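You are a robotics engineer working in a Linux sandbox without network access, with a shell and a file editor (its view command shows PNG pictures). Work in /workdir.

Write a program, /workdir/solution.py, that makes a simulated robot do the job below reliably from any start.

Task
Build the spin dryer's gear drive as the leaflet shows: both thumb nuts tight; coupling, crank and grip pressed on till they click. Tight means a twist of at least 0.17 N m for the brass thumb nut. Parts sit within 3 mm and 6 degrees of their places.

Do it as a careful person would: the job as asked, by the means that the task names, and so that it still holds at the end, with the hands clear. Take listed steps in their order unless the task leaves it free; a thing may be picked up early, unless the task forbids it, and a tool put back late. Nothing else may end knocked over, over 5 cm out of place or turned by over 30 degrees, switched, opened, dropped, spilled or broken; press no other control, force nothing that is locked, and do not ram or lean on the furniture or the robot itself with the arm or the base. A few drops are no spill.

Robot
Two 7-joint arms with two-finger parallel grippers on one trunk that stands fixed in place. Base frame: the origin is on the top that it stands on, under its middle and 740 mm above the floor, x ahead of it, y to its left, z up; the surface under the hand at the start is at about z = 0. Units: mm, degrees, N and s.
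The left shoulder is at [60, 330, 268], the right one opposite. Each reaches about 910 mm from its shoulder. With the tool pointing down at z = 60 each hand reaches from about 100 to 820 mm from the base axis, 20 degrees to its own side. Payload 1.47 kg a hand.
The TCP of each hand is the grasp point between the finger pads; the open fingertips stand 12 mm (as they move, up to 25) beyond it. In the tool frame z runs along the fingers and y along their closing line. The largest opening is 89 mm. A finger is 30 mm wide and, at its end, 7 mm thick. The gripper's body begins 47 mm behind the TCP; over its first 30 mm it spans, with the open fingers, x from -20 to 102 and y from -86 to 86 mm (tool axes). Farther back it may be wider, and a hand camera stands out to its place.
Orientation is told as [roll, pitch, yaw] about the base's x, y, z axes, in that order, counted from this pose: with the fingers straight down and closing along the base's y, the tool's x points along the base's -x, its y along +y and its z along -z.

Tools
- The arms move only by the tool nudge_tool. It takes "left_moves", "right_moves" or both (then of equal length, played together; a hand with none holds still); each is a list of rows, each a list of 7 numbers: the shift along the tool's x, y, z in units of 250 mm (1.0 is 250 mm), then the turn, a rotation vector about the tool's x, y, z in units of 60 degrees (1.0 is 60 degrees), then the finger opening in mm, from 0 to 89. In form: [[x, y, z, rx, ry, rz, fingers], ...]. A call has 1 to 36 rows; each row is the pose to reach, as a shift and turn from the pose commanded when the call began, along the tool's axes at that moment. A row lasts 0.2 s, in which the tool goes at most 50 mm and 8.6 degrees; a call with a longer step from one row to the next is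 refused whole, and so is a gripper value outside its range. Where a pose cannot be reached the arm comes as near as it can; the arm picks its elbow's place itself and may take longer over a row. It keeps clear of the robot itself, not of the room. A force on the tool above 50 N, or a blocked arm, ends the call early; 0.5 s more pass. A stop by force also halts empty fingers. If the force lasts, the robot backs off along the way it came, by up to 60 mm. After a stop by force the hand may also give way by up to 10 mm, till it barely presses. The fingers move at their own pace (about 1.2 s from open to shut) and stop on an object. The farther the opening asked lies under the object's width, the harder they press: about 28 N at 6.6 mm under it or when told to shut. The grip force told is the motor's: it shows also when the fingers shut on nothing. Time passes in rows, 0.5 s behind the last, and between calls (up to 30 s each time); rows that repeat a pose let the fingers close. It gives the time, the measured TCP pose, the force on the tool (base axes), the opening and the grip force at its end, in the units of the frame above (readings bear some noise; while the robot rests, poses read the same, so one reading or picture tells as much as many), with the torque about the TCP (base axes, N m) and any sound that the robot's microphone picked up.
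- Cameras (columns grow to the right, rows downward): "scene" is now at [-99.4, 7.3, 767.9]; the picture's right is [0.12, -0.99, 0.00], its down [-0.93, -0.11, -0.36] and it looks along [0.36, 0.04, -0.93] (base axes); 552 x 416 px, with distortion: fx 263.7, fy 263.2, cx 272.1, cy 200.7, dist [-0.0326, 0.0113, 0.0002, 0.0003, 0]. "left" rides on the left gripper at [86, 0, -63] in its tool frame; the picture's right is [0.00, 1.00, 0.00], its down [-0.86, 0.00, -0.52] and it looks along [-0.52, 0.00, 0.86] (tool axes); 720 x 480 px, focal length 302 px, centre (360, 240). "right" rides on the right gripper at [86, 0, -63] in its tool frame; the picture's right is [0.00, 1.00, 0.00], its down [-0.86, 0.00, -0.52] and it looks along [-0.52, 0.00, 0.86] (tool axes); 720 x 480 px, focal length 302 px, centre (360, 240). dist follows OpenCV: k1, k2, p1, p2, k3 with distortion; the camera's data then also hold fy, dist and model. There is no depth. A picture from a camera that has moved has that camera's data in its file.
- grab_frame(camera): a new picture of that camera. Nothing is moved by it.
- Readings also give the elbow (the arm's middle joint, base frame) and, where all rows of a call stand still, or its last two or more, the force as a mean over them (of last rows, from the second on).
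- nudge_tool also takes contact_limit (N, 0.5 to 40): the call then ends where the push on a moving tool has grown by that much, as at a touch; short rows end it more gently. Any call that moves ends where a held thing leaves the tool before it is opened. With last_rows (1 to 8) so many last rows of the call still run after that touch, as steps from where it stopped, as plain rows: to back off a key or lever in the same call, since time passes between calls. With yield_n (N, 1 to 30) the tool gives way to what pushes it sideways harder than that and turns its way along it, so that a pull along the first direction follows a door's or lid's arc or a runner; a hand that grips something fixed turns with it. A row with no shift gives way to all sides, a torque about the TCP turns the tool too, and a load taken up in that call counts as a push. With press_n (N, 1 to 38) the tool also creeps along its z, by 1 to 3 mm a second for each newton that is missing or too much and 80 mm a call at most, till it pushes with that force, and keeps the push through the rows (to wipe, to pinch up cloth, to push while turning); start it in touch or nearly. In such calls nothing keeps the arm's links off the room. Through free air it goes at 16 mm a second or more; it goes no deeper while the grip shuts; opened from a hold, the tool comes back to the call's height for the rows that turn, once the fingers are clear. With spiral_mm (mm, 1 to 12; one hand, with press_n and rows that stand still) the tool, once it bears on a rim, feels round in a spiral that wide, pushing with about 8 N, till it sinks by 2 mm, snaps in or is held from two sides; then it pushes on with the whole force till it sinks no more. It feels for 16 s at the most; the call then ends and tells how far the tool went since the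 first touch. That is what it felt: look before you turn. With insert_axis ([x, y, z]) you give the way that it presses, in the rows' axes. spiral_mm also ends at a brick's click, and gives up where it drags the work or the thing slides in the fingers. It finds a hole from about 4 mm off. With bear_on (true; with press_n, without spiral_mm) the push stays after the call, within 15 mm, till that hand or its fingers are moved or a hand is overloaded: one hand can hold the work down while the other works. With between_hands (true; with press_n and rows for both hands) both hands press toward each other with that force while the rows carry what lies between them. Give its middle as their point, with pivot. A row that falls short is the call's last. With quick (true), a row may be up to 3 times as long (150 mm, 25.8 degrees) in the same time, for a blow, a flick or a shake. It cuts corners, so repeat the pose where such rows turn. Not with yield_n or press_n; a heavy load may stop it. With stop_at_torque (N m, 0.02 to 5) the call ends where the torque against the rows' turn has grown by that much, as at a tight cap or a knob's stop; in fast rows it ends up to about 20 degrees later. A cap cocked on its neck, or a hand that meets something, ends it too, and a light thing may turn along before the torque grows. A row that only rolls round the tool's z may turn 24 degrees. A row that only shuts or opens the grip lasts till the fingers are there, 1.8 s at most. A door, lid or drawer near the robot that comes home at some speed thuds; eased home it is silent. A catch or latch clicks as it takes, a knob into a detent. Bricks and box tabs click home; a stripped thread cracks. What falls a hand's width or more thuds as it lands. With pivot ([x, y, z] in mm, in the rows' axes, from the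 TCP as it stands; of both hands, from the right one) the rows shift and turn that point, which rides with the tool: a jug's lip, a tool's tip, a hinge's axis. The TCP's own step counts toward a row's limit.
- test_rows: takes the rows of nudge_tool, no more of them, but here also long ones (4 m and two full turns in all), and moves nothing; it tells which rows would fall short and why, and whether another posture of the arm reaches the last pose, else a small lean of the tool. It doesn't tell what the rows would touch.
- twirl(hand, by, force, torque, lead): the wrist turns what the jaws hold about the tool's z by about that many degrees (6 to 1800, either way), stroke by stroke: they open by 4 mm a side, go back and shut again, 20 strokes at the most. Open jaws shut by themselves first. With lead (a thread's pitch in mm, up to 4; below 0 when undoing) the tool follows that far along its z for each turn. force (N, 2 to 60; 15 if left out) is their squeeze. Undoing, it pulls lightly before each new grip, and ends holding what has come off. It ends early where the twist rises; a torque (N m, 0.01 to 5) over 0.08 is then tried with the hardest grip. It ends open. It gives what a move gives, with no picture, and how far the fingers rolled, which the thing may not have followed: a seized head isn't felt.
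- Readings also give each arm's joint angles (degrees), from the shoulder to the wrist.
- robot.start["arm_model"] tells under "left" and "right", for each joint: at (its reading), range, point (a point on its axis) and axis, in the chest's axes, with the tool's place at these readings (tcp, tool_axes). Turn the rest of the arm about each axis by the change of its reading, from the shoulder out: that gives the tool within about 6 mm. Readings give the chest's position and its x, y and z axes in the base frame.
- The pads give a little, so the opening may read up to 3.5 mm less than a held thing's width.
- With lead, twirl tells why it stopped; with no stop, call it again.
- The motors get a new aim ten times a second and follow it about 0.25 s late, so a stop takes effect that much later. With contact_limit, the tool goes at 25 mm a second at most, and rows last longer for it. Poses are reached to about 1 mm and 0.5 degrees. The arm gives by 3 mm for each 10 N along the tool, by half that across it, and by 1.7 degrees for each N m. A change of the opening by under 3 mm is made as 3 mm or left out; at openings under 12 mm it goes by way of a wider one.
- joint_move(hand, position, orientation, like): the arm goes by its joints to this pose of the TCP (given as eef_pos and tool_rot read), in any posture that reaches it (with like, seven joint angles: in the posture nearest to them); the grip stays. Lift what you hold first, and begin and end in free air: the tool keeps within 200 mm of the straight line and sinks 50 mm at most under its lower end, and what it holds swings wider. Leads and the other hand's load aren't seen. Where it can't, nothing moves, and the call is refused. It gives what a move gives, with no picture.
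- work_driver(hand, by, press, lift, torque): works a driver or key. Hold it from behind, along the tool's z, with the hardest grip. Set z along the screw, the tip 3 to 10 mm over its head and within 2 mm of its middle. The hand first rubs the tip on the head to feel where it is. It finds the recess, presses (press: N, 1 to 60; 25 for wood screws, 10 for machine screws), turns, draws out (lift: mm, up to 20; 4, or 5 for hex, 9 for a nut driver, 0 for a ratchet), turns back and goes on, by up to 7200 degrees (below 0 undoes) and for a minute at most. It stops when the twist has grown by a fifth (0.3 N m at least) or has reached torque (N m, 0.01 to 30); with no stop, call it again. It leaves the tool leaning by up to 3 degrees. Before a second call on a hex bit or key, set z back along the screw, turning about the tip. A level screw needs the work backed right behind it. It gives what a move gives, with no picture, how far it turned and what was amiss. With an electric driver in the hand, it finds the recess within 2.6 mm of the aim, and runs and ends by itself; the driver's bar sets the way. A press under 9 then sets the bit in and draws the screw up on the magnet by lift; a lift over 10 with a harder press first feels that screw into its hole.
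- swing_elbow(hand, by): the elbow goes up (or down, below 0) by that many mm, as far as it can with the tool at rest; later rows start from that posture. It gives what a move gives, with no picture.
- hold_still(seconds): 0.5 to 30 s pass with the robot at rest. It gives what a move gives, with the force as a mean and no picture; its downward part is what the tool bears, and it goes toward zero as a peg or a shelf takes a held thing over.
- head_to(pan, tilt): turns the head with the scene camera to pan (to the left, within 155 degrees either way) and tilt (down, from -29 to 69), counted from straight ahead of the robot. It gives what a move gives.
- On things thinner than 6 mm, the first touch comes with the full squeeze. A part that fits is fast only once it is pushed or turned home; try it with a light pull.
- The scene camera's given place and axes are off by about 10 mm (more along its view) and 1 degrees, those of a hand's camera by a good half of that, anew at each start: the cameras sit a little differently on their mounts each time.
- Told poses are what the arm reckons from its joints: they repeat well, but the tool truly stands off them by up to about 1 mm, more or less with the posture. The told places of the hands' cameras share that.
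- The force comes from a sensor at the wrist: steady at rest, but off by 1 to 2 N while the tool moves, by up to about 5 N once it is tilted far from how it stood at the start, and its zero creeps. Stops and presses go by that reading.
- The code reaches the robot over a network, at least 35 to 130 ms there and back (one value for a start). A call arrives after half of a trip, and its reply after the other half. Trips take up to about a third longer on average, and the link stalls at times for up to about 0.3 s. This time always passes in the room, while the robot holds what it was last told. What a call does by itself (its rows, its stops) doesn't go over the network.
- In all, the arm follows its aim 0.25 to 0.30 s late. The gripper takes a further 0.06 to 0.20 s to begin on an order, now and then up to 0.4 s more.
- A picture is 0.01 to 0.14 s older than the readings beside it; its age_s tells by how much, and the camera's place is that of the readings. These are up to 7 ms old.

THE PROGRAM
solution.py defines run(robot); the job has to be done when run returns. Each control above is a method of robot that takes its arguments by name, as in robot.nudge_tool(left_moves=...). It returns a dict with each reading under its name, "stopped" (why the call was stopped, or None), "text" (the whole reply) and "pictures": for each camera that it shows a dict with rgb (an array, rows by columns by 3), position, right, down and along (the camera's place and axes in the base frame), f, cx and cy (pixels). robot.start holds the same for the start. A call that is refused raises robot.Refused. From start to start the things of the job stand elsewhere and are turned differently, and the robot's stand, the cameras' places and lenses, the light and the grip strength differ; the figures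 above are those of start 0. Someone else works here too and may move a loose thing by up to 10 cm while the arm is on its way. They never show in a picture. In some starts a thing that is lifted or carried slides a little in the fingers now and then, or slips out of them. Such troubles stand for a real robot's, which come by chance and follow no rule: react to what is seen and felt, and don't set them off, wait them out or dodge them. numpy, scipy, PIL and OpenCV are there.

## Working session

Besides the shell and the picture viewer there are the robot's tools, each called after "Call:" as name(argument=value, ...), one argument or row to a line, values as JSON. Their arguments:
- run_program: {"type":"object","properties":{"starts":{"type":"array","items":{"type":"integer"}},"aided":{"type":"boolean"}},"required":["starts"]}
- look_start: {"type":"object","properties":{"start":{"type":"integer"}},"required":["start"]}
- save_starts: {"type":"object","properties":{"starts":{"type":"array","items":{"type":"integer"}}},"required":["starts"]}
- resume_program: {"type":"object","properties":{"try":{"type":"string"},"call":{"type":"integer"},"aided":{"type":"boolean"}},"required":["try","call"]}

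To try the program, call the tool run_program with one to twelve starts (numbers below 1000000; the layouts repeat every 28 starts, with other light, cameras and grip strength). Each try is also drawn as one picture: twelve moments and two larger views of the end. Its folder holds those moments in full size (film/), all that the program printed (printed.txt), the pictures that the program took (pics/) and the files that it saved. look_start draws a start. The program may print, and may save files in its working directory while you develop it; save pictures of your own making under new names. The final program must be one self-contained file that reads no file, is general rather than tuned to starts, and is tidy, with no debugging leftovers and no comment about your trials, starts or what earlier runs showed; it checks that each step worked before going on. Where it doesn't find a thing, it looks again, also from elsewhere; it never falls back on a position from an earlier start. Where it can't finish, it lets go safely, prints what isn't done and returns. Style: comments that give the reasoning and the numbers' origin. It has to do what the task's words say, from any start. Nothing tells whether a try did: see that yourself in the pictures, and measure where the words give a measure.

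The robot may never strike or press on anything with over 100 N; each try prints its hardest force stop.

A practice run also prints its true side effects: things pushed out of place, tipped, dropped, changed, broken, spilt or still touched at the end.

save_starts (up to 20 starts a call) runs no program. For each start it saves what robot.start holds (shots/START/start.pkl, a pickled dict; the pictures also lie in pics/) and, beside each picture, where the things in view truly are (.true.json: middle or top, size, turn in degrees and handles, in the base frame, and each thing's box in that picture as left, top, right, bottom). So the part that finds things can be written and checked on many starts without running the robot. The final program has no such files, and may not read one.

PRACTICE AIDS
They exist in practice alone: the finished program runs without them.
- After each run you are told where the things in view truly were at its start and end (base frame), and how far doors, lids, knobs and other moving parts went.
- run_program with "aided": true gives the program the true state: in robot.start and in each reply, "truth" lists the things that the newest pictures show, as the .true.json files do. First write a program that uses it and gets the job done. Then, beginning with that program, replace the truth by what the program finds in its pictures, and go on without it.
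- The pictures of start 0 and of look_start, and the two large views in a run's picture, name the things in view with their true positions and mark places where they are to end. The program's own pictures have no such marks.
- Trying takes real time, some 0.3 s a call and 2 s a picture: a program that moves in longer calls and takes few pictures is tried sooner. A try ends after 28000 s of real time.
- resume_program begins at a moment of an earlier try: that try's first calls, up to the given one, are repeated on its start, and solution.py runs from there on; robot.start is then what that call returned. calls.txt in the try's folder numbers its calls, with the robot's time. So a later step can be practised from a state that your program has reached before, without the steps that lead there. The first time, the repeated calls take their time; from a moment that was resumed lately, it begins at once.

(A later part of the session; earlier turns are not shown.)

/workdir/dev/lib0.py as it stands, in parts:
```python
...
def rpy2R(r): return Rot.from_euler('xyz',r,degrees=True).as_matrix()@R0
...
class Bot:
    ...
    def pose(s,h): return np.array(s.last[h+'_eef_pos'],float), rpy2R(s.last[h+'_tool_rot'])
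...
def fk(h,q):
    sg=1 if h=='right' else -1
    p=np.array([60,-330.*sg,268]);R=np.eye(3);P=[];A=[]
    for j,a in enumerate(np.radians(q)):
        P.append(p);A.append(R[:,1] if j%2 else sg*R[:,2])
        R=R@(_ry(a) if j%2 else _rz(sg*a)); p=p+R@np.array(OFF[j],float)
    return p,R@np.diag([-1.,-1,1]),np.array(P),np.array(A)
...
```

```bash
cd /workdir; cat > dev/t1.py <<'E'
import sys,glob; sys.path.insert(0,'dev')
from lib0 import *
np.set_printoptions(precision=1,suppress=True,linewidth=170)
E=[]
for f in sorted(glob.glob('runs/008*/*.pkl'))[::6]:
    d=pickle.load(open(f,'rb'))['last']
    for h in('left','right'):
        q=d[h+'_joint angles'];p,R,P,A=fk(h,q)
        if h in f: print(h,np.array(q),(p-d[h+'_eef_pos']),(P[3]-d[h+'_elbow']),Rot.from_matrix(R@rpy2R(d[h+'_tool_rot']).T).as_rotvec(degrees=True))
s=pickle.load(open('shots/0/start.pkl','rb'))
print(s.keys())
for j in s['arm_model']['right']['joints'] if 'joints' in s['arm_model']['right'] else s['arm_model']['right'].items(): print(j)
for k in range(28):
    s=pickle.load(open(f'shots/{k}/start.pkl','rb'))
    print(k,*[f"{np.array(s[h+'_eef_pos']).round()} {np.array(s[h+'_tool_rot']).round()[2]} {np.array(s[h+'_joint angles']).round().astype(int)}" for h in('left','right')],s['head pan, tilt'])
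E
python dev/t1.py
```

```text
left [  62.9  -13.1   -0.6  140.9   -0.4   52.3 -134.5] [ 0.  -0.3  0.2] [ 0.5 -0.2  0.3] [0.  0.  0.1]
left [  58.5   -5.1    3.7  146.2    0.8   38.8 -135.8] [ 0.9  0.5 -0.2] [-0.1 -0.2 -0.5] [0. 0. 0.]
right [ 60.5 -14.7   1.  142.4   0.3  52.5 134.8] [ 0.5 -0.4 -0.2] [-0.4 -0.1 -0.5] [-0.1  0.   0.1]
right [ 60.5  -6.6   1.  147.7   0.3  38.9 134.4] [0.5 0.1 0.1] [ 0.3 -0.5  0.2] [ 0.1 -0.   0.1]
left [  64.5  -10.9   -3.6  138.7   -0.9   52.3 -134.4] [-1.  -0.8  0.2] [ 0.2 -0.  -0.5] [-0. -0. -0.]
left [  50.7   -3.1   10.2  143.8    0.9   39.3 -135.5] [ 0.6  0.5 -0.2] [ 0.6 -0.6  0.5] [0. 0. 0.]
right [ 56.5 -14.3   2.6 141.9   0.9  52.7 134. ] [ 1.4 -0.7 -0.1] [ 0.1  0.3 -0.2] [-0.1 -0.  -0. ]
right [ 56.8  -6.1   2.6 147.2   0.4  39.1 134.9] [ 0.  -0.7 -0.6] [ 0.5 -0.1  0. ] [-0.1  0.1  0.1]
left [  59.1  -21.7    0.2  148.4    0.    53.3 -134.9] [0.1 0.  0.3] [ 0.2  0.  -0.4] [-0.1 -0.   0. ]
left [ 47.  -13.1  12.8 154.2   4.6  38.6 -48.4] [ 5.3  3.9 -0.3] [ 0.2  0.2 -0.1] [0.1 0.  0. ]
right [ 68.1  -7.4  -2.9 135.2  -0.4  52.3  45.4] [-0.9  0.   0. ] [-0.3  0.2  0.3] [ 0.1  0.  -0. ]
right [ 56.7   0.2   8.3 140.    0.1  39.8  44.6] [0.4 0.3 0.5] [-0.3 -0.6 -0.2] [-0. -0.  0.]
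left [ 52.1   0.3   5.6 126.7   0.1  53.2 -45. ] [ 0.2  0.3 -0.1] [-0.1  0.4 -0.2] [0.1 0.  0.1]
left [ 57.8   7.3   0.  131.2  -0.2  41.7 -44.6] [-0.6 -0.1 -0.4] [ 0.7 -0.6 -0.1] [ 0.  0. -0.]
right [ 56.1 -15.2  -6.5 142.7  -2.2  52.4  46.8] [-2.2  1.9  0. ] [ 0.1 -0.4  0.3] [-0. -0. -0.]
right [ 50.7  -6.8  -1.3 148.   -0.3  38.8  45.2] [-0.3 -0.3 -0.4] [-0.  -0.3  0.3] [-0.   0.1 -0.1]
dict_keys(['stopped', 'text', 'time_s', 'left_eef_pos', 'left_tool_rot', 'left_force', 'left_wrist_torque', 'left_grip_width', 'left_grip_force', 'left_joint angles', 'left_elbow', 'right_eef_pos', 'right_tool_rot', 'right_force', 'right_wrist_torque', 'right_grip_width', 'right_grip_force', 'right_joint angles', 'right_elbow', 'chest position', 'chest axes', 'head pan, tilt', 'pictures', 'arm_model'])
('at', [33.0, 11.57, 9.62, 88.4, -1.96, 80.16, -137.22])
('range', [[-175.0, 175.0], [-116.0, 118.0], [-175.0, 175.0], [-3.0, 181.0], [-175.0, 175.0], [-95.0, 178.0], [-175.0, 175.0]])
('point', [[60.0, -330.0, 0.0], [60.0, -330.0, 0.0], [109.3, -298.0, 287.1], [147.0, -263.0, 276.7], [406.3, -26.8, 294.7], [406.3, -26.8, 294.7], [462.1, 24.8, 197.7]])
('axis', [[0.0, 0.0, 1.0], [-0.5447, 0.8386, 0.0], [0.1682, 0.1093, 0.9797], [-0.6744, 0.7376, 0.0335], [0.7234, 0.6691, -0.1703], [-0.6791, 0.7341, -0.0001], [0.0005, 0.0003, -1.0]])
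('slides', [False, False, False, False, False, False, False])
('tcp', [462.2, 24.9, 47.9])
('tool_axes', [[-1.0, 0.0001, -0.0005], [0.0001, 1.0, 0.0003], [0.0005, 0.0003, -1.0]])
0 [408. 495. 324.] 0.0 [-64 -22  31 120  12  80 144] [462.  25. 316.] 0.0 [  33   12   10   88   -2   80 -137] [6.9, 69.0]
1 [463. -18. 314.] 0.0 [  32   11   10   90   -2   80 -138] [  68. -730.  325.] 0.0 [-90 -15   1 117   0  78  91] [-40.4, 54.3]
2 [462. -31. 287.] 0.0 [  29   12   15   92   -3   76 -136] [ 324. -451.  372.] -0.0 [-53 -38  18 124  11  92 142] [-34.0, 62.5]
3 [319. -27. 370.] -0.0 [  52   -7    2  101    0   86 -126] [ 420. -493.  304.] 0.0 [-63 -20  33 121  11  76 146] [11.8, 68.2]
4 [186. 710. 262.] 0.0 [-74 -14   2 126   1  68 108] [388.  59. 347.] -0.0 [  45    6    6   90   -1   84 -130] [20.1, 64.3]
5 [319. -30. 367.] 0.0 [  48   -6    6  101    1   85 -126] [  68. -730.  371.] 0.0 [-85 -14  -3 108  -1  86  92] [-37.7, 62.6]
6 [463.  10. 273.] 0.0 [  25    7   15  101   -2   72 -140] [ 426. -388.  329.] -0.0 [-62 -30  41 120  19  84 153] [0.3, 67.4]
7 [462. -19. 356.] -0.0 [  29   12   14   82   -3   87 -137] [  68. -731.  311.] 0.0 [-87 -15  -1 119   0  76  92] [-39.1, 53.3]
8 [317. -46. 371.] 0.0 [  47   -4    8   98    0   86 -125] [ 427. -478.  283.] 0.0 [-74 -23  44 124  17  74 143] [-26.8, 60.2]
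9 [495.  -1. 310.] -0.0 [  21   14   19   86   -5   80 -140] [  68. -730.  369.] 0.0 [-85 -15  -4 109  -1  86  92] [-26.0, 61.6]
10 [440. 144. 296.] 0.0 [  39  -11  -12  117   -2   74 -152] [ 404. -224.  297.] 0.0 [  64  -31  -38  127  -19   78 -145] [-1.5, 69.1]
11 [388. -50. 330.] -0.0 [  43    4    6   95    0   81 -130] [  68. -730.  371.] 0.0 [-87 -14  -1 108   0  86  92] [-46.7, 66.4]
12 [462. -28. 356.] 0.0 [  30   13   15   80   -3   87 -136] [ 356. -452.  335.] 0.0 [-53 -34  22 127  12  85 145] [-29.4, 61.3]
13 [387. -61. 320.] -0.0 [  47    6    4   95    0   80 -130] [  68. -730.  350.] 0.0 [-85 -15  -3 112  -1  83  92] [-41.1, 61.8]
14 [384. -75. 330.] 0.0 [  48    8    4   91    0   81 -128] [  68. -731.  262.] -0.0 [-87 -14  -2 126   0  68  92] [-39.0, 60.7]
15 [456. -80. 286.] 0.0 [  41   18    6   84   -2   78 -133] [ 365. -527.  350.] -0.0 [-60 -24  22 119   9  84 139] [-25.2, 66.2]
16 [319.  31. 372.] 0.0 [  41  -16    7  109    2   86 -133] [ 373. -333.  350.] 0.0 [  76  -56  -43  123  -35  102 -140] [-14.9, 68.2]
17 [317. -43. 372.] 0.0 [  51   -4    4   98    0   86 -125] [  67. -731.  372.] -0.0 [-85 -15  -3 108  -1  86  92] [-37.5, 59.7]
18 [463.  -8. 364.] 0.0 [  29   11   13   82   -2   88 -138] [ 186. -710.  284.] 0.0 [-71 -15   0 123   0  72 108] [-23.1, 63.0]
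19 [318.  40. 372.] 0.0 [  42  -17    5  111    2   86 -133] [ 440. -402.  262.] 0.0 [-62 -25  44 128  18  71 154] [-3.9, 63.1]
20 [376. 110. 358.] 0.0 [  51  -18  -14  114   -4   84 -141] [ 467. -334.  282.] -0.0 [  83  -43  -63  120  -38   85 -148] [-19.0, 63.1]
21 [462.  -8. 367.] 0.0 [  27   11   15   81   -3   88 -138] [  68. -730.  270.] 0.0 [-87 -15  -1 125   0  69  92] [-39.8, 61.4]
22 [389. -39. 284.] 0.0 [  44    3    4  104    0   73 -132] [ 550. -330.  285.] -0.0 [ 106  -44  -80  102  -43   88 -148] [-8.2, 70.1]
23 [333. 206. 370.] 0.0 [  62  -38  -24  123  -15   92 -138] [380. -98. 368.] 0.0 [  50  -16  -11  110   -3   86 -141] [7.4, 62.8]
24 [318. -38. 371.] 0.0 [  51   -5    4   99    0   86 -125] [ 428. -427.  304.] 0.0 [-66 -27  42 123  18  79 148] [-21.5, 67.7]
25 [406. 222. 331.] -0.0 [  70  -32  -40  121  -20   84 -143] [ 367. -137.  362.] 0.0 [  58  -24  -20  116   -8   86 -140] [7.6, 63.4]
26 [390. -37. 322.] -0.0 [  38    3   10   98    0   79 -132] [ 349. -498.  338.] 0.0 [-58 -30  21 125  10  84 139] [-25.3, 60.3]
27 [462. -18. 295.] -0.0 [  28   11   14   93   -3   76 -138] [  69. -730.  332.] 0.0 [-87 -15  -2 116   0  80  92] [-44.1, 48.9]
```

```bash
mkdir -p /workdir/src; cd /workdir; cat > src/a_geometry.py <<'E'
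import itertools

import cv2
import numpy as np
from scipy.spatial import ConvexHull
from scipy.spatial.transform import Rotation

# ---------------------------------------------------------------------------------------------
# Poses: 4 x 4 matrices, in mm and degrees
# ---------------------------------------------------------------------------------------------

inv = np.linalg.inv
norm = np.linalg.norm
TOOL_DOWN = np.diag([-1.0, 1, -1, 1])  # the tool's axes at roll = pitch = yaw = 0


def shift(x=0.0, y=0.0, z=0.0):
    T = np.eye(4)
    T[:3, 3] = x, y, z
    return T


def turn(x=0.0, y=0.0, z=0.0):
    """The turn about a rotation vector."""
    T = np.eye(4)
    T[:3, :3] = cv2.Rodrigues(np.radians(np.array([x, y, z], float)))[0]
    return T


def turn_of(T):
    return Rotation.from_matrix(T[:3, :3]).as_rotvec(degrees=True)


def carry(T, points):
    return np.asarray(points, float) @ T[:3, :3].T + T[:3, 3]


def heading(v):
    return np.degrees(np.arctan2(v[1], v[0]))


def wrap(angle, period=360.0):
    return (angle + period / 2) % period - period / 2


def framed(axes, origin):
    """The frame with the axes of one pose and the origin of another."""
    T = axes.copy()
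    T[:3, 3] = origin[:3, 3]
    return T


# ---------------------------------------------------------------------------------------------
# Bodies: convex solids and sharp rims, used both to match pictures and to keep clear of things
# ---------------------------------------------------------------------------------------------

def ring(r, z, x=0.0, y=0.0, n=32):
    a = np.arange(n) * 2 * np.pi / n
    return np.c_[x + r * np.cos(a), y + r * np.sin(a), np.full(n, float(z))]


def lathe(profile, x=0.0, y=0.0, n=32):
    return np.vstack([ring(r, z, x, y, n) for r, z in profile])


def drum(r, z0, z1, x=0.0, y=0.0, n=32):
    return lathe([(r, z0), (r, z1)], x, y, n)


def box(xs, ys, zs):
    return np.array(list(itertools.product(xs, ys, zs)), float)


class Body:
    """solids show their outline, rims are closed lines, and cores only hide and obstruct."""

    def __init__(self, solids=(), rims=(), cores=()):
        self.solids, self.rims = list(solids), list(rims)
        lumps = self.solids + list(cores)
        planes = [np.unique(ConvexHull(v).equations.round(4), axis=0) for v in lumps]
        self.first = np.cumsum([0] + [len(p) for p in planes[:-1]])
        self.planes = np.vstack(planes).astype(np.float32)
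        self.points = np.vstack(lumps + self.rims)
        self.middle = (self.points.min(0) + self.points.max(0)) / 2
        self.radius = norm(self.points - self.middle, axis=1).max()

    def heights(self, points):
        return self.planes[:, :3] @ points.T.astype(np.float32) + self.planes[:, 3:]

    def distance(self, points):
        """A lower bound of each point's distance, below 0 inside."""
        far = norm(points - self.middle, axis=1) - self.radius
        near = far < 100
        if near.any():
            far[near] = np.maximum.reduceat(self.heights(points[near]), self.first).min(0)
        return far

    def hides(self, eye, points, swell):
        """Which lines of sight pass through the body, made thicker by swell."""
        at_eye = self.heights(eye[None]) - np.float32(swell)
        at_end = self.heights(points) - np.float32(swell)
        with np.errstate(divide="ignore", invalid="ignore"):
            t = at_eye / (at_eye - at_end)
        enter = np.maximum.reduceat(np.where(at_eye > 0, np.where(at_end > 0, 2, t), 0), self.first)
        leave = np.minimum.reduceat(np.where(at_end > 0, t, 1), self.first)
        return (enter < leave).any(0)

E
cat > src/b_things.py <<'E'

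# ---------------------------------------------------------------------------------------------
# The things. Sizes were measured in close pictures; a part's origin is the middle of its foot
# and its z is its axis as mounted.
# ---------------------------------------------------------------------------------------------

def teeth(n, z, phase=0.0):
    """The outline of a gear of module 1.5, with a tooth on x when phase is 0."""
    a = (np.arange(n)[:, None] + phase + [-0.3, -0.22, -0.08, 0.08, 0.22, 0.3]) * 2 * np.pi / n
    r = 0.75 * n + np.array([-1.9, 0, 1.5, 1.5, 0, -1.9])
    return np.c_[(r * np.cos(a)).ravel(), (r * np.sin(a)).ravel(), np.full(6 * n, float(z))]


def oblong(x, y, z):
    return np.array([[-x, -y, z], [x, -y, z], [x, y, z], [-x, y, z]], float)


PLATE_TOP, PILLAR_TOP, STUD_TOP, STUD_X = 10.0, 44.6, 63.0, 88.0
PIN_X = {"yellow": -29.95, "white": 6.55, "pinion": 39.9}
PIN_TOP = {"yellow": 40.0, "white": 44.4, "pinion": 35.9}
BASE = Body(
    solids=[lathe([(3.63, 10), (3.63, 12.4), (2.2, 13.2)], x, y, 16)
            for x in (-70, 70) for y in (-29.1, 29.1)]
    + [lathe([(2.82, 10), (2.82, PIN_TOP[k] - 1), (1.8, PIN_TOP[k])], PIN_X[k], 0, 16) for k in PIN_X]
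    + [drum(7.9, PLATE_TOP, PILLAR_TOP, x) for x in (-STUD_X, STUD_X)]
    + [lathe([(2.9, PILLAR_TOP), (2.9, STUD_TOP - 1), (1.9, STUD_TOP)], x, 0, 16)
       for x in (-STUD_X, STUD_X)],
    rims=[oblong(104.3, 39.26, PLATE_TOP)],
    cores=[box((-104.3, 104.3), (-39.26, 39.26), (0, PLATE_TOP))])

BODIES = {
    "pinion": Body(
        solids=[drum(6.3, 8.2, 32.3), drum(4.75, 32.3, 47), lathe([(3.5, 47), (3.5, 55), (2.5, 56)])],
        rims=[teeth(12, 8.2), teeth(12, 0)], cores=[drum(10, 0, 8.2)]),
    "white": Body(
        solids=[drum(6.2, 20.5, 32)],
        rims=[teeth(32, 8.2), teeth(32, 0), teeth(12, 20.5), ring(3.0, 32)],
        cores=[drum(25, 0, 8.2), drum(9, 8.2, 20.5)]),
    "spacer": Body(solids=[drum(9, 0, 12.5)], rims=[ring(9, 12.5), ring(3.8, 12.5)]),
    "yellow": Body(
        solids=[drum(10, 8, 20.5), drum(6.9, 20.5, 52), lathe([(5.7, 52), (5.7, 60.6), (4.3, 62)], n=6)],
        rims=[teeth(36, 8, 0.5), teeth(36, 0, 0.5), ring(4.3, 62, n=6)], cores=[drum(28, 0, 8)]),
    "bridge": Body(
        solids=[box((-103, 103), (-16, 16), (0, 7))],
        rims=[oblong(103, 16, 7), ring(3.2, 7, -STUD_X), ring(7.1, 7, PIN_X["yellow"]),
              ring(5.05, 7, PIN_X["pinion"]), ring(3.2, 7, STUD_X)]),
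    "nut": Body(solids=[drum(12.4, 0, 12)], rims=[ring(12.4, 12), ring(2.9, 12)]),
    "coupling": Body(
        solids=[drum(10.85, 0, 11.2)]
        + [carry(turn(z=a), box((5.2, 10.4), (-2.15, 2.15), (11.2, 16))) for a in (0, 120, 240)]),
    "crank": Body(
        solids=[drum(12, 0, 12.2), drum(8.8, 0, 12.1, 61), box((5, 61), (-6.3, 6.3), (0.4, 10.3)),
                lathe([(3.95, 12.1), (3.95, 36.5), (3, 37.5)], 61)]),
    "grip": Body(solids=[lathe([(10.8, 0), (10.8, 34.5), (7.7, 37.6)])]),
}


def fingertip(opening):
    """How far the tips stand beyond the TCP: the fingers swing on links 55 mm long."""
    return np.sqrt(55 ** 2 - (35.465 - (88.8 - min(opening, 88.8)) / 2) ** 2) - 29.48


def fingers(opening):
    """Both fingers in the tool frame: blade, pad and rib, and the knuckles that hide them."""
    def slab(half, corner, ys, end):
        a = np.radians([0, 30, 60, 90])
        side = np.vstack([np.c_[half - corner + corner * np.cos(a), end - corner + corner * np.sin(a)],
                          [half, -54.5]])
        return np.array([[s * x, y, z] for x, z in side for s in (1, -1) for y in ys])

    def both(lumps):
        return [(v + [0, opening / 2, fingertip(opening)]) * [1, s, 1] for v in lumps for s in (1, -1)]

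    return Body(solids=both([slab(15.93, 3.91, (2.08, 6.93), 0), slab(14.61, 2.69, (0.08, 2.08), -1.33),
                             box((-7.82, 7.82), (2.08, 13.91), (-54.5, -11.56))]),
                cores=both([box((-18, 18), (-3, 34), (-77.5, -39.5))]))

E
cat > src/c_vision.py <<'E'

# ---------------------------------------------------------------------------------------------
# Matching bodies to pictures by their edges
# ---------------------------------------------------------------------------------------------

class View:
    """One picture. mount is the camera's true pose in the frame that the robot tells for it."""

    def __init__(self, picture, mount=np.eye(4), hiding=()):
        self.rgb = picture["rgb"]
        self.image = cv2.GaussianBlur(self.rgb.astype(np.float32), (0, 0), 0.6)
        told = shift(*picture["position"])
        told[:3, :3] = Rotation.from_matrix(
            np.array([picture[k] for k in ("right", "down", "along")]).T).as_matrix()
        self.pose = told @ mount
        self.eye = self.pose[:3, 3]
        self.f = np.array([picture["f"], picture.get("fy", picture["f"])])
        self.centre = np.array([picture["cx"], picture["cy"]]) - 0.5  # pixel middles are whole
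        self.dist = picture.get("dist")
        self.size = np.array(self.rgb.shape[1::-1])
        self.hiding = list(hiding)  # (body, pose) of what the hand itself puts into the picture

    def project(self, points):
        C = (points - self.eye) @ self.pose[:3, :3]
        p = C[..., :2] / np.maximum(C[..., 2:], 1.0)
        if self.dist is not None:
            r2 = np.minimum((p * p).sum(-1, keepdims=True), 2.5)
            p = p * (1 + self.dist[0] * r2 + self.dist[1] * r2 ** 2)
        return p * self.f + self.centre

    def shows(self, pixels, border=3):
        return ((pixels > border) & (pixels < self.size - 1 - border)).all(-1)

    def colours(self, pixels):
        p = pixels.astype(np.float32)
        return cv2.remap(self.image, p[..., 0], p[..., 1], cv2.INTER_LINEAR,
                         borderMode=cv2.BORDER_REPLICATE)

    def contour(self, body, T, others=(), step=2.0):
        """Points on the body's visible edges, about step pixels apart, with their image normals."""
        starts, ends = [], []
        for k, lump in enumerate(body.solids + body.rims):
            if k < len(body.solids):
                flat = self.project(carry(T, lump)).astype(np.float32)
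                lump = lump[cv2.convexHull(flat, returnPoints=False)[:, 0]]
            starts.append(lump)
            ends.append(np.roll(lump, -1, 0))
        A, B = np.vstack(starts), np.vstack(ends)
        along = self.project(carry(T, B)) - self.project(carry(T, A))
        length = norm(along, axis=1) + 1e-9
        run = np.r_[0, np.cumsum(np.minimum(length, 1000))]
        at = np.arange(step / 2, run[-1], step)
        k = np.searchsorted(run, at) - 1
        own = A[k] + (B - A)[k] * ((at - run[k]) / np.diff(run)[k])[:, None]
        normals = (along[:, ::-1] * [1, -1] / length[:, None])[k]
        points = carry(T, own)
        seen = self.shows(self.project(points))
        for other, U, swell in [(body, T, -0.15)] + [(*o, 0.7) for o in self.hiding + list(others)]:
            back = inv(U)
            seen[seen] = ~other.hides(carry(back, self.eye), carry(back, points[seen]), swell)
        return points[seen], normals[seen]

    def edges(self, pixels, normals, reach):
        """The offset of the strongest near edge along each normal, and its strength from 0 to 1."""
        t = np.arange(-reach - 1, reach + 1.01, 0.5)
        line = pixels[:, None] + t[None, :, None] * normals[:, None]
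        sideways = normals[:, None, ::-1] * [-1, 1]
        profile = sum(self.colours(line + s * sideways) for s in (-0.8, 0, 0.8)) / 3
        g = norm(profile[:, 2:] - profile[:, :-2], axis=2)
        t = t[2:-2]
        peak = (g[:, 1:-1] >= g[:, :-2]) & (g[:, 1:-1] > g[:, 2:])
        k = np.argmax(peak * g[:, 1:-1] * np.exp(-(t / reach) ** 2), axis=1)
        a, b, c = (g[np.arange(len(g)), k + i] for i in range(3))
        offset = t[k] + 0.25 * (a - c) / np.minimum(a - 2 * b + c, -1e-6)
        return offset, np.where(peak.any(1), np.clip(b / 12, 0, 1), 0)  # 12 grey levels: beyond grain

    def match(self, body, T, others=()):
        """The share of the body's visible edges that the picture bears out, and their length."""
        points, normals = self.contour(body, T, others)
        if len(points) < 10:
            return 0.0, 0
        offset, strength = self.edges(self.project(points), normals, 2.0)
        return float(np.mean(strength * np.exp(-(offset / 0.8) ** 2))), 2 * len(points)


def fit(views, body, T, sigma, frame=None, others=(), reaches=(6, 4, 3, 2, 1.5, 1.5)):
    """The pose near T in which the body's edges lie on those in the pictures.

    sigma tells how far it is expected to be shifted and turned along the axes of frame (0: not
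    at all); reaches are the search widths of the rounds, in pixels.
    """
    frame = shift(*T[:3, 3]) if frame is None else frame
    sigma = np.array(sigma, float)
    free = np.nonzero(sigma)[0]
    x = np.zeros(6)

    def motion(x):
        return frame @ shift(*x[:3]) @ turn(*x[3:]) @ inv(frame)

    for reach in reaches:
        now = motion(x)
        nudges = [motion(x + 0.01 * np.eye(6)[k]) @ inv(now) for k in free]
        rows = []
        for view in views:
            points, normals = view.contour(body, now @ T, others)
            if len(points):
                pixels = view.project(points)
                slopes = [((view.project(carry(M, points)) - pixels) * normals).sum(1) / 0.01
                          for M in nudges]
                rows.append(np.column_stack([*view.edges(pixels, normals, reach), *slopes]))
        if not rows:
            break
        rows = np.vstack(rows)
        offset, strength, J = rows[:, 0], rows[:, 1], rows[:, 2:]
        step = np.zeros(len(free))
        for power in (1, 1, 1, 2, 2, 2):  # edges that don't agree count less and less
            w = strength / (1 + ((offset - J @ step) / (reach / 4)) ** 2) ** power
            step = np.linalg.solve(J.T @ (J * w[:, None]) + np.diag(sigma[free] ** -2),
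                                   J.T @ (w * offset) - x[free] / sigma[free] ** 2)
        x[free] += step
    return motion(x) @ T

E
cat > dev/dv.py <<'E'
# offline helpers: loads the source modules into one namespace
import glob,pickle,time,sys,os,json
from PIL import Image
for _f in sorted(glob.glob('/workdir/src/[a-y]_*.py')): exec(compile(open(_f).read(),_f,'exec'))
exec(open('/workdir/dev/draw.py').read())
np.set_printoptions(precision=2,suppress=True,linewidth=170)
def toolpose(last,h):
    T=shift(*last[h+'_eef_pos']);T[:3,:3]=Rotation.from_euler('xyz',last[h+'_tool_rot'],degrees=True).as_matrix();return T@TOOL_DOWN
E
cat > dev/draw.py <<'E'
from PIL import Image
def draw(v,items,scale=3,pad=14,gain=1.4,others=(),around=None,dots=True):
    P=[v.project(v.contour(b,T,others,step=1.5)[0]) for b,T in items]; P=np.vstack(P+[np.zeros((0,2))])
    Q=P if around is None else v.project(np.atleast_2d(around))
    if not len(Q): Q=np.array([[0,0],v.size])
    lo=np.clip(Q.min(0)-pad,0,v.size-10).astype(int);hi=np.clip(Q.max(0)+pad,lo+10,v.size).astype(int)
    im=cv2.resize(v.rgb[lo[1]:hi[1],lo[0]:hi[0]],None,fx=scale,fy=scale,interpolation=cv2.INTER_CUBIC)
    im=(255*(im/255.)**(1/gain)).astype(np.uint8)
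    if dots:
      for p in ((P-lo+.5)*scale-.5).round().astype(int):
        if 0<=p[0]<im.shape[1] and 0<=p[1]<im.shape[0]: im[p[1],p[0]]=(255,0,255)
    return im
def tile(ims,out,W=1600):
    rows=[[]];x=0
    for im in ims:
        if x+im.shape[1]>W and rows[-1]: rows.append([]);x=0
        rows[-1].append(im);x+=im.shape[1]
    W=max(sum(i.shape[1] for i in r) for r in rows)
    H=sum(max(i.shape[0] for i in r) for r in rows);o=np.zeros((H,W,3),np.uint8);y=0
    for r in rows:
        x=0
        for im in r: o[y:y+im.shape[0],x:x+im.shape[1]]=im;x+=im.shape[1]
        y+=max(i.shape[0] for i in r)
    Image.fromarray(o).save(out)
E
cat > dev/t2.py <<'E'
exec(open('/workdir/dev/dv.py').read())
x,B2,F2=pickle.load(open('dev/cal1.pkl','rb')); print(len(x)); 
ims=[]
for s,bp in((3,(234.9,47.5,-81.7)),(10,(229.7,-12.8,-97.8)),(6,(291.3,-60.2,-76.6)),(22,(236.8,-14.3,-51.1))):
  for h in('left','right'):
    ds=[pickle.load(open(f'runs/008_start{s}/{h}{k}.pkl','rb')) for k in range(8)]
    d=ds[0]; v=View(d['pic']); tool=toolpose(d['last'],h); t=time.time()
    F=fingers(d['last'][h+'_grip_width'])
    K=Body(cores=[l for l in []] or [box((0,1),(0,1),(0,1))])
    T=fit([v],F,tool,[5,5,5,.5,.5,.5],frame=v.pose,reaches=(30,25,20,15,10,6,4,3,2,1.5))
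    mount=inv(v.pose)@tool@inv(T)@v.pose
    print(s,h,mount[:3,3],turn_of(mount),v.match(F,T),'%.2fs'%(time.time()-t),d['pic']['cx'])
    ims.append(draw(v,[(F,T)],1))
    out=[]
    for d in (ds[0],ds[1],ds[4],ds[5],ds[6],ds[7]):
        v=View(d['pic'],mount,[(fingers(d['last'][h+'_grip_width']),toolpose(d['last'],h))]); t=time.time()
        B=fit([v],BASE,shift(bp[0]+1,bp[1]-1)@turn(z=bp[2]),[3,3,0,0,0,2])
        out.append('%.1f %.1f %.1f m%.2f'%(B[0,3]-bp[0],B[1,3]-bp[1],heading(B[:,0])-bp[2],v.match(BASE,B)[0]))
    print('    ',' | '.join(out),'%.2fs'%(time.time()-t))
ims.append(draw(v,[(BASE,B)],2))
tile(ims,'dev/v.png')
E
python dev/t2.py
```

```text
256
3 left [-3.6   2.43 10.24] [ 0.02 -0.83  0.62] (0.5588043430915398, 1608) 0.05s 360.0
     0.4 1.8 -1.3 m0.58 | 0.7 -0.3 0.2 m0.38 | 1.1 1.1 -1.2 m0.45 | -0.2 -0.5 -0.8 m0.45 | 0.8 -1.0 -0.3 m0.39 | 1.6 -0.4 -0.4 m0.43 0.03s
3 right [-1.65  1.64  1.64] [1.16 0.43 0.13] (0.5523944884887972, 1398) 0.04s 360.0
     -0.6 -1.4 0.2 m0.62 | 0.8 0.2 0.3 m0.75 | 0.6 -0.3 0.5 m0.55 | 0.3 0.5 0.3 m0.62 | 0.6 -0.5 -0.0 m0.29 | -0.7 0.5 0.3 m0.52 0.03s
10 left [-2.72  1.28 -0.94] [0.03 0.07 0.1 ] (0.6327485876705194, 1282) 0.04s 360.0
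     -1.5 -0.2 -0.2 m0.61 | -0.4 -2.0 -0.1 m0.52 | -1.1 -0.4 -0.1 m0.45 | -0.1 -0.8 -0.0 m0.48 | 1.0 -0.1 0.0 m0.49 | 0.7 1.3 -0.2 m0.52 0.03s
10 right [-2.83  1.49 -1.39] [0.71 0.49 0.33] (0.5538104251936969, 1314) 0.04s 360.0
     0.5 -3.6 0.3 m0.54 | 2.6 -0.4 0.3 m0.65 | 0.8 -2.3 0.2 m0.47 | 1.1 -0.2 0.4 m0.52 | 0.3 2.0 -0.0 m0.49 | -0.4 0.5 0.2 m0.51 0.03s
6 left [-3.08  3.27 -5.08] [0.05 0.05 0.25] (0.7526116464709893, 1166) 0.04s 360.0
     -0.3 0.0 -0.0 m0.71 | -0.5 -1.4 0.0 m0.65 | -0.2 -0.7 -0.1 m0.56 | 0.0 -1.2 0.2 m0.52 | 0.7 -0.4 0.1 m0.63 | 1.8 0.6 0.0 m0.56 0.03s
6 right [7.6  0.13 1.72] [ 0.06 -0.3  -0.57] (0.793127159178493, 1394) 0.04s 360.0
     -0.3 -0.9 0.1 m0.66 | 0.3 -0.0 0.1 m0.78 | 0.2 0.2 0.3 m0.57 | 0.3 0.3 0.0 m0.69 | 0.6 1.2 -0.1 m0.55 | -0.3 0.5 0.0 m0.66 0.03s
22 left [ 3.49 -1.3  -3.66] [ 0.53 -0.71 -0.34] (0.7442253101849505, 1256) 0.04s 360.0
     -0.6 0.3 -0.3 m0.49 | -0.8 -0.1 -0.1 m0.62 | -0.3 0.5 -0.3 m0.50 | -1.1 0.0 -0.2 m0.52 | -0.0 -0.3 0.4 m0.58 | 0.8 0.2 -0.2 m0.58 0.03s
22 right [-0.74  3.56 -1.81] [ 0.76  0.06 -0.21] (0.6282341166239566, 1272) 0.04s 360.0
     -0.0 -2.3 0.2 m0.66 | 1.8 -0.5 0.1 m0.73 | 0.0 -1.2 0.3 m0.54 | 0.9 -0.1 0.3 m0.56 | 1.0 1.5 0.4 m0.52 | -0.2 0.1 0.1 m0.51 0.03s
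```

View /workdir/dev/v.png

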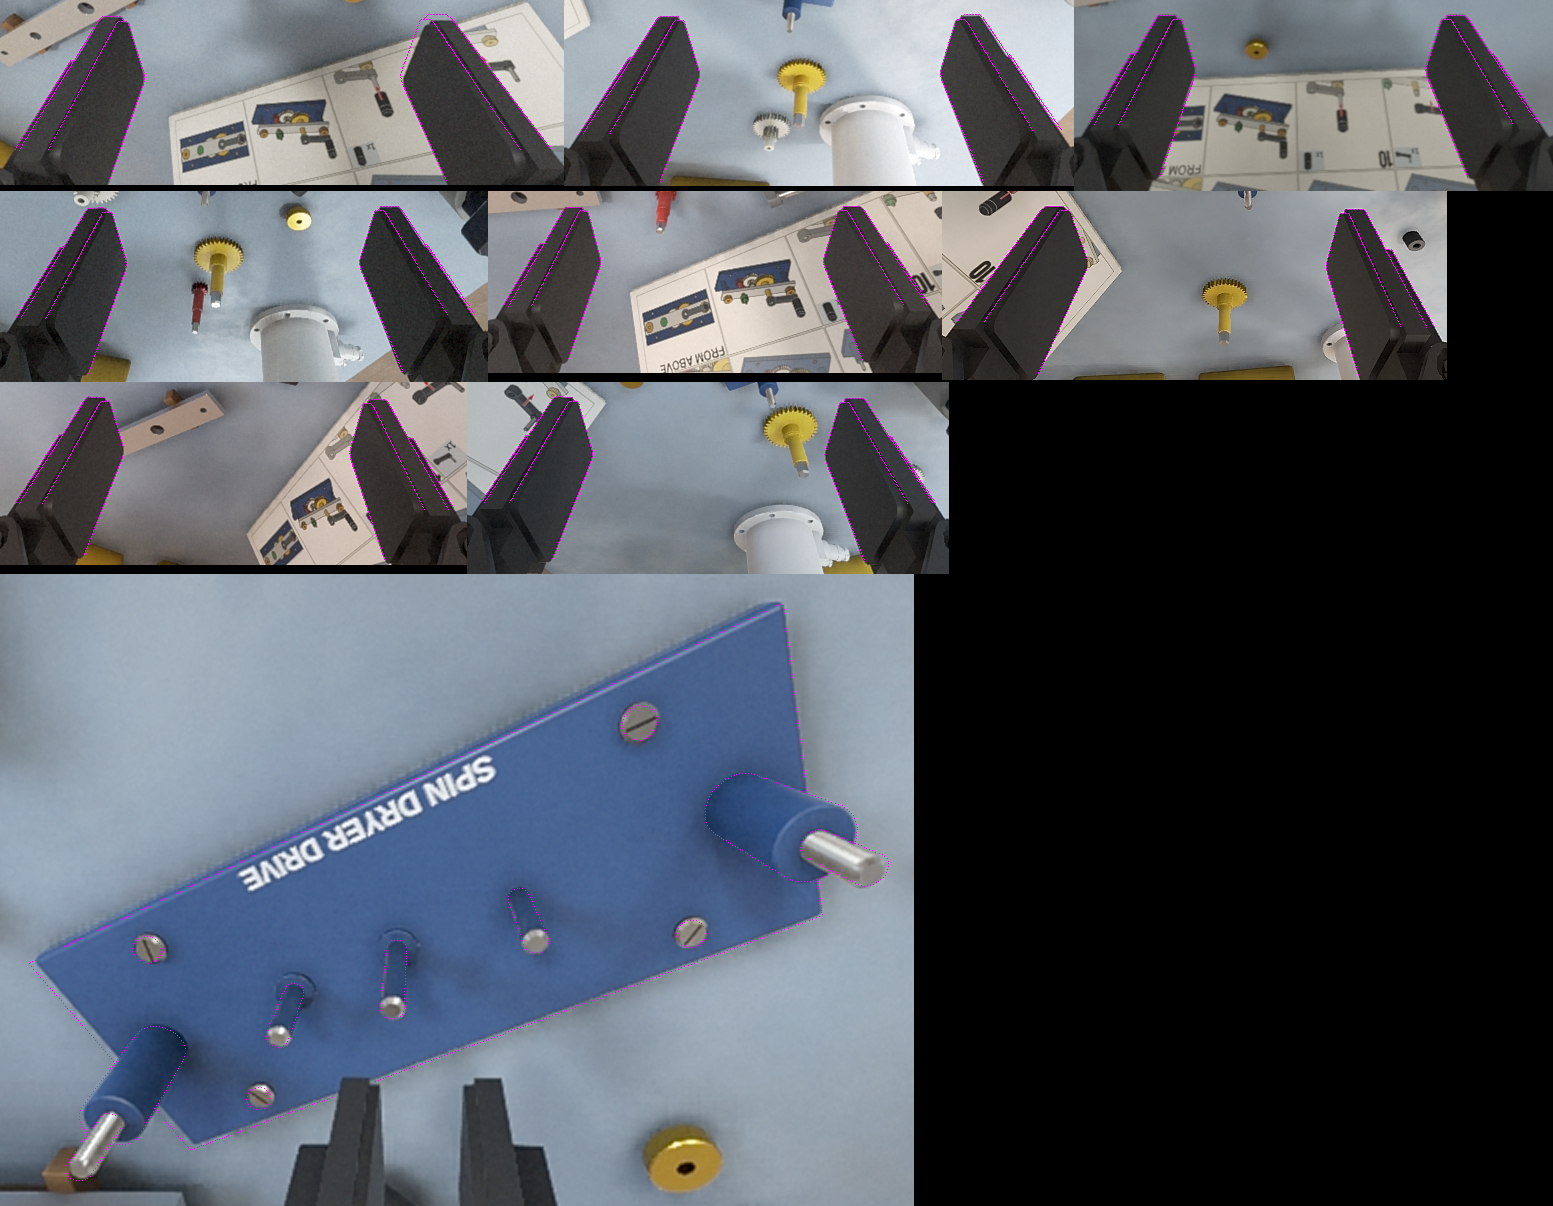

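```bash
cd /workdir; cat dev/geo5.py; python -c "
import pickle,numpy as np
np.set_printoptions(precision=2,suppress=True,linewidth=170)
print(pickle.load(open('dev/cal0.pkl','rb')))"
```

```text
import sys,glob,os; sys.path.insert(0,'dev')
from geo4 import *
import geo4
D=pickle.load(open('dev/cal0.pkl','rb'))
F.update(rt=1.5,r1=13,b0=1.7,b1=6.6,pw=14.5)
keys=list(D); VS=[]; 
for n,(s,h) in enumerate(keys):
    vs=[V(f'runs/008_start{s}/{h}{k}.pkl') for k in range(12) if os.path.exists(f'runs/008_start{s}/{h}{k}.pkl')]
    for k,v in enumerate(vs): v.w=v.d['last'][h+'_grip_width']; v.n=n; v.g=k//4 if k<8 else k-6
    if (s,h)==(3,'left'):
        def fn(x,k,v): return [(kd,v.cam(X@Rz(x[8]).T+[x[6],x[7],x[9]],x[:6])) for kd,X in base(B)]+[('mask',tool2cam(X,x[:6])) for kd,X in fingers(F,v.w)]
        D[s,h]=fit(vs,fn,np.r_[-4.5,-1.1,6.5,0,0,0,D[3,'right'][6:]],[2,2,2,.5,.5,.5,.3,.3,.1,.3],reaches=(10,8,6,4,3,2),verbose=True)
    VS+=vs
KB=list(B);KF=list(F);nb=len(KB);ns=nb+len(KF);per=10+18
def fn(x,k,v):
    g=dict(zip(KB,x));f=dict(zip(KF,x[nb:]));y=x[ns+per*v.n:][:per];o=y[10+3*v.g:][:3]
    fs=[(kd,tool2cam(X,y[:6])) for kd,X in fingers(f,v.w)]
    return [(kd,v.cam(X@Rz(y[8]).T+y[[6,7,9]]+o,y[:6])) for kd,X in base(g)]+([('mask',X) for kd,X in fs] if v.w<5 else fs)
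x0=np.r_[list(B.values()),list(F.values()),np.concatenate([np.r_[D[k][:9],0,np.zeros(18)] for k in keys])]
sig=np.r_[np.full(ns,1.),np.tile(np.r_[3,3,3,.5,.5,.5,3,3,1,.03,np.full(18,.02)],len(keys))]
sig[KB.index('T')]=0.01; sig[nb+KF.index('bk')]=0
act=lambda k:set(range(ns))|set(range(ns+per*VS[k].n,ns+per*VS[k].n+10))|set(range(ns+per*VS[k].n+10+3*VS[k].g,ns+per*VS[k].n+13+3*VS[k].g))
x=fit(VS,fn,x0,sig,reaches=(4,3,2,1.5,1.5),verbose=True,active=act)
B2={k:round(float(v),2) for k,v in zip(KB,x)};F2={k:round(float(v),2) for k,v in zip(KF,x[nb:])};print(B2,F2)
for n,k in enumerate(keys):
    y=x[ns+per*n:][:per]; vs=[v for v in VS if v.n==n]
    print(k,y[:10],np.abs(y[10:]).max().round(2))
    ff=lambda x,k,v:[(kd,tool2cam(X,x)) for kd,X in fingers(F2,v.w)]
    for name,sub in(('open',[v for v in vs if v.w>88]),('mix',[v for v in vs if 5<v.w][:7])):
        m=fit(sub,ff,y[:6],[5,5,5,1,1,1],reaches=(3,2,1.5,1.5)); print('    fingers',name,m-y[:6])
    def fb(x,k,v): return [(kd,v.cam(X@Rz(x[8]).T+[x[6],x[7],x[9]],x[:6])) for kd,X in base(B2)]+[('mask',tool2cam(X,x[:6])) for kd,X in fingers(F2,v.w)]
    for name,sub in(('spin170',vs[:4]),('spin100',vs[4:8]),('all',vs)):
        m=fit(sub,fb,y[:10],[5,5,5,1,1,1,5,5,1,.01],reaches=(3,2,1.5,1.5)); print('    base',name,m-y[:10])
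pickle.dump((x,B2,F2),open('dev/cal1.pkl','wb'))
{(3, 'left'): array([ -2.07,  -4.73,   9.87,  -2.03,  -0.74,  -3.35, 240.64,  47.63, -79.37,  -2.37]), (3, 'right'): array([ -0.21,   0.53,   2.78,   0.63,  -0.1 ,   0.32, 234.7 ,  47.91, -81.8 ,  -0.07]), (10, 'left'): array([ -2.82,   0.66,   0.19,  -0.47,   0.16,   0.05, 229.85, -12.93, -97.74,  -0.27]), (10, 'right'): array([ -2.06,  -0.2 ,  -0.22,  -0.3 ,  -0.03,   0.31, 229.71, -12.62, -97.89,   0.13]), (6, 'left'): array([ -2.41,   3.06,  -4.7 ,  -0.19,  -0.12,   0.04, 291.61, -60.68, -76.41,   0.39]), (6, 'right'): array([  7.16,  -0.5 ,   2.23,  -0.27,  -0.2 ,  -0.81, 291.16, -59.99, -76.23,   0.78]), (22, 'left'): array([  2.52,  -1.74,  -2.85,   0.32,  -0.57,  -0.32, 236.52, -14.26, -51.1 ,  -0.42]), (22, 'right'): array([  0.21,   2.79,  -1.01,   0.29,  -0.36,  -0.16, 237.22, -14.27, -51.16,  -0.24])}
```

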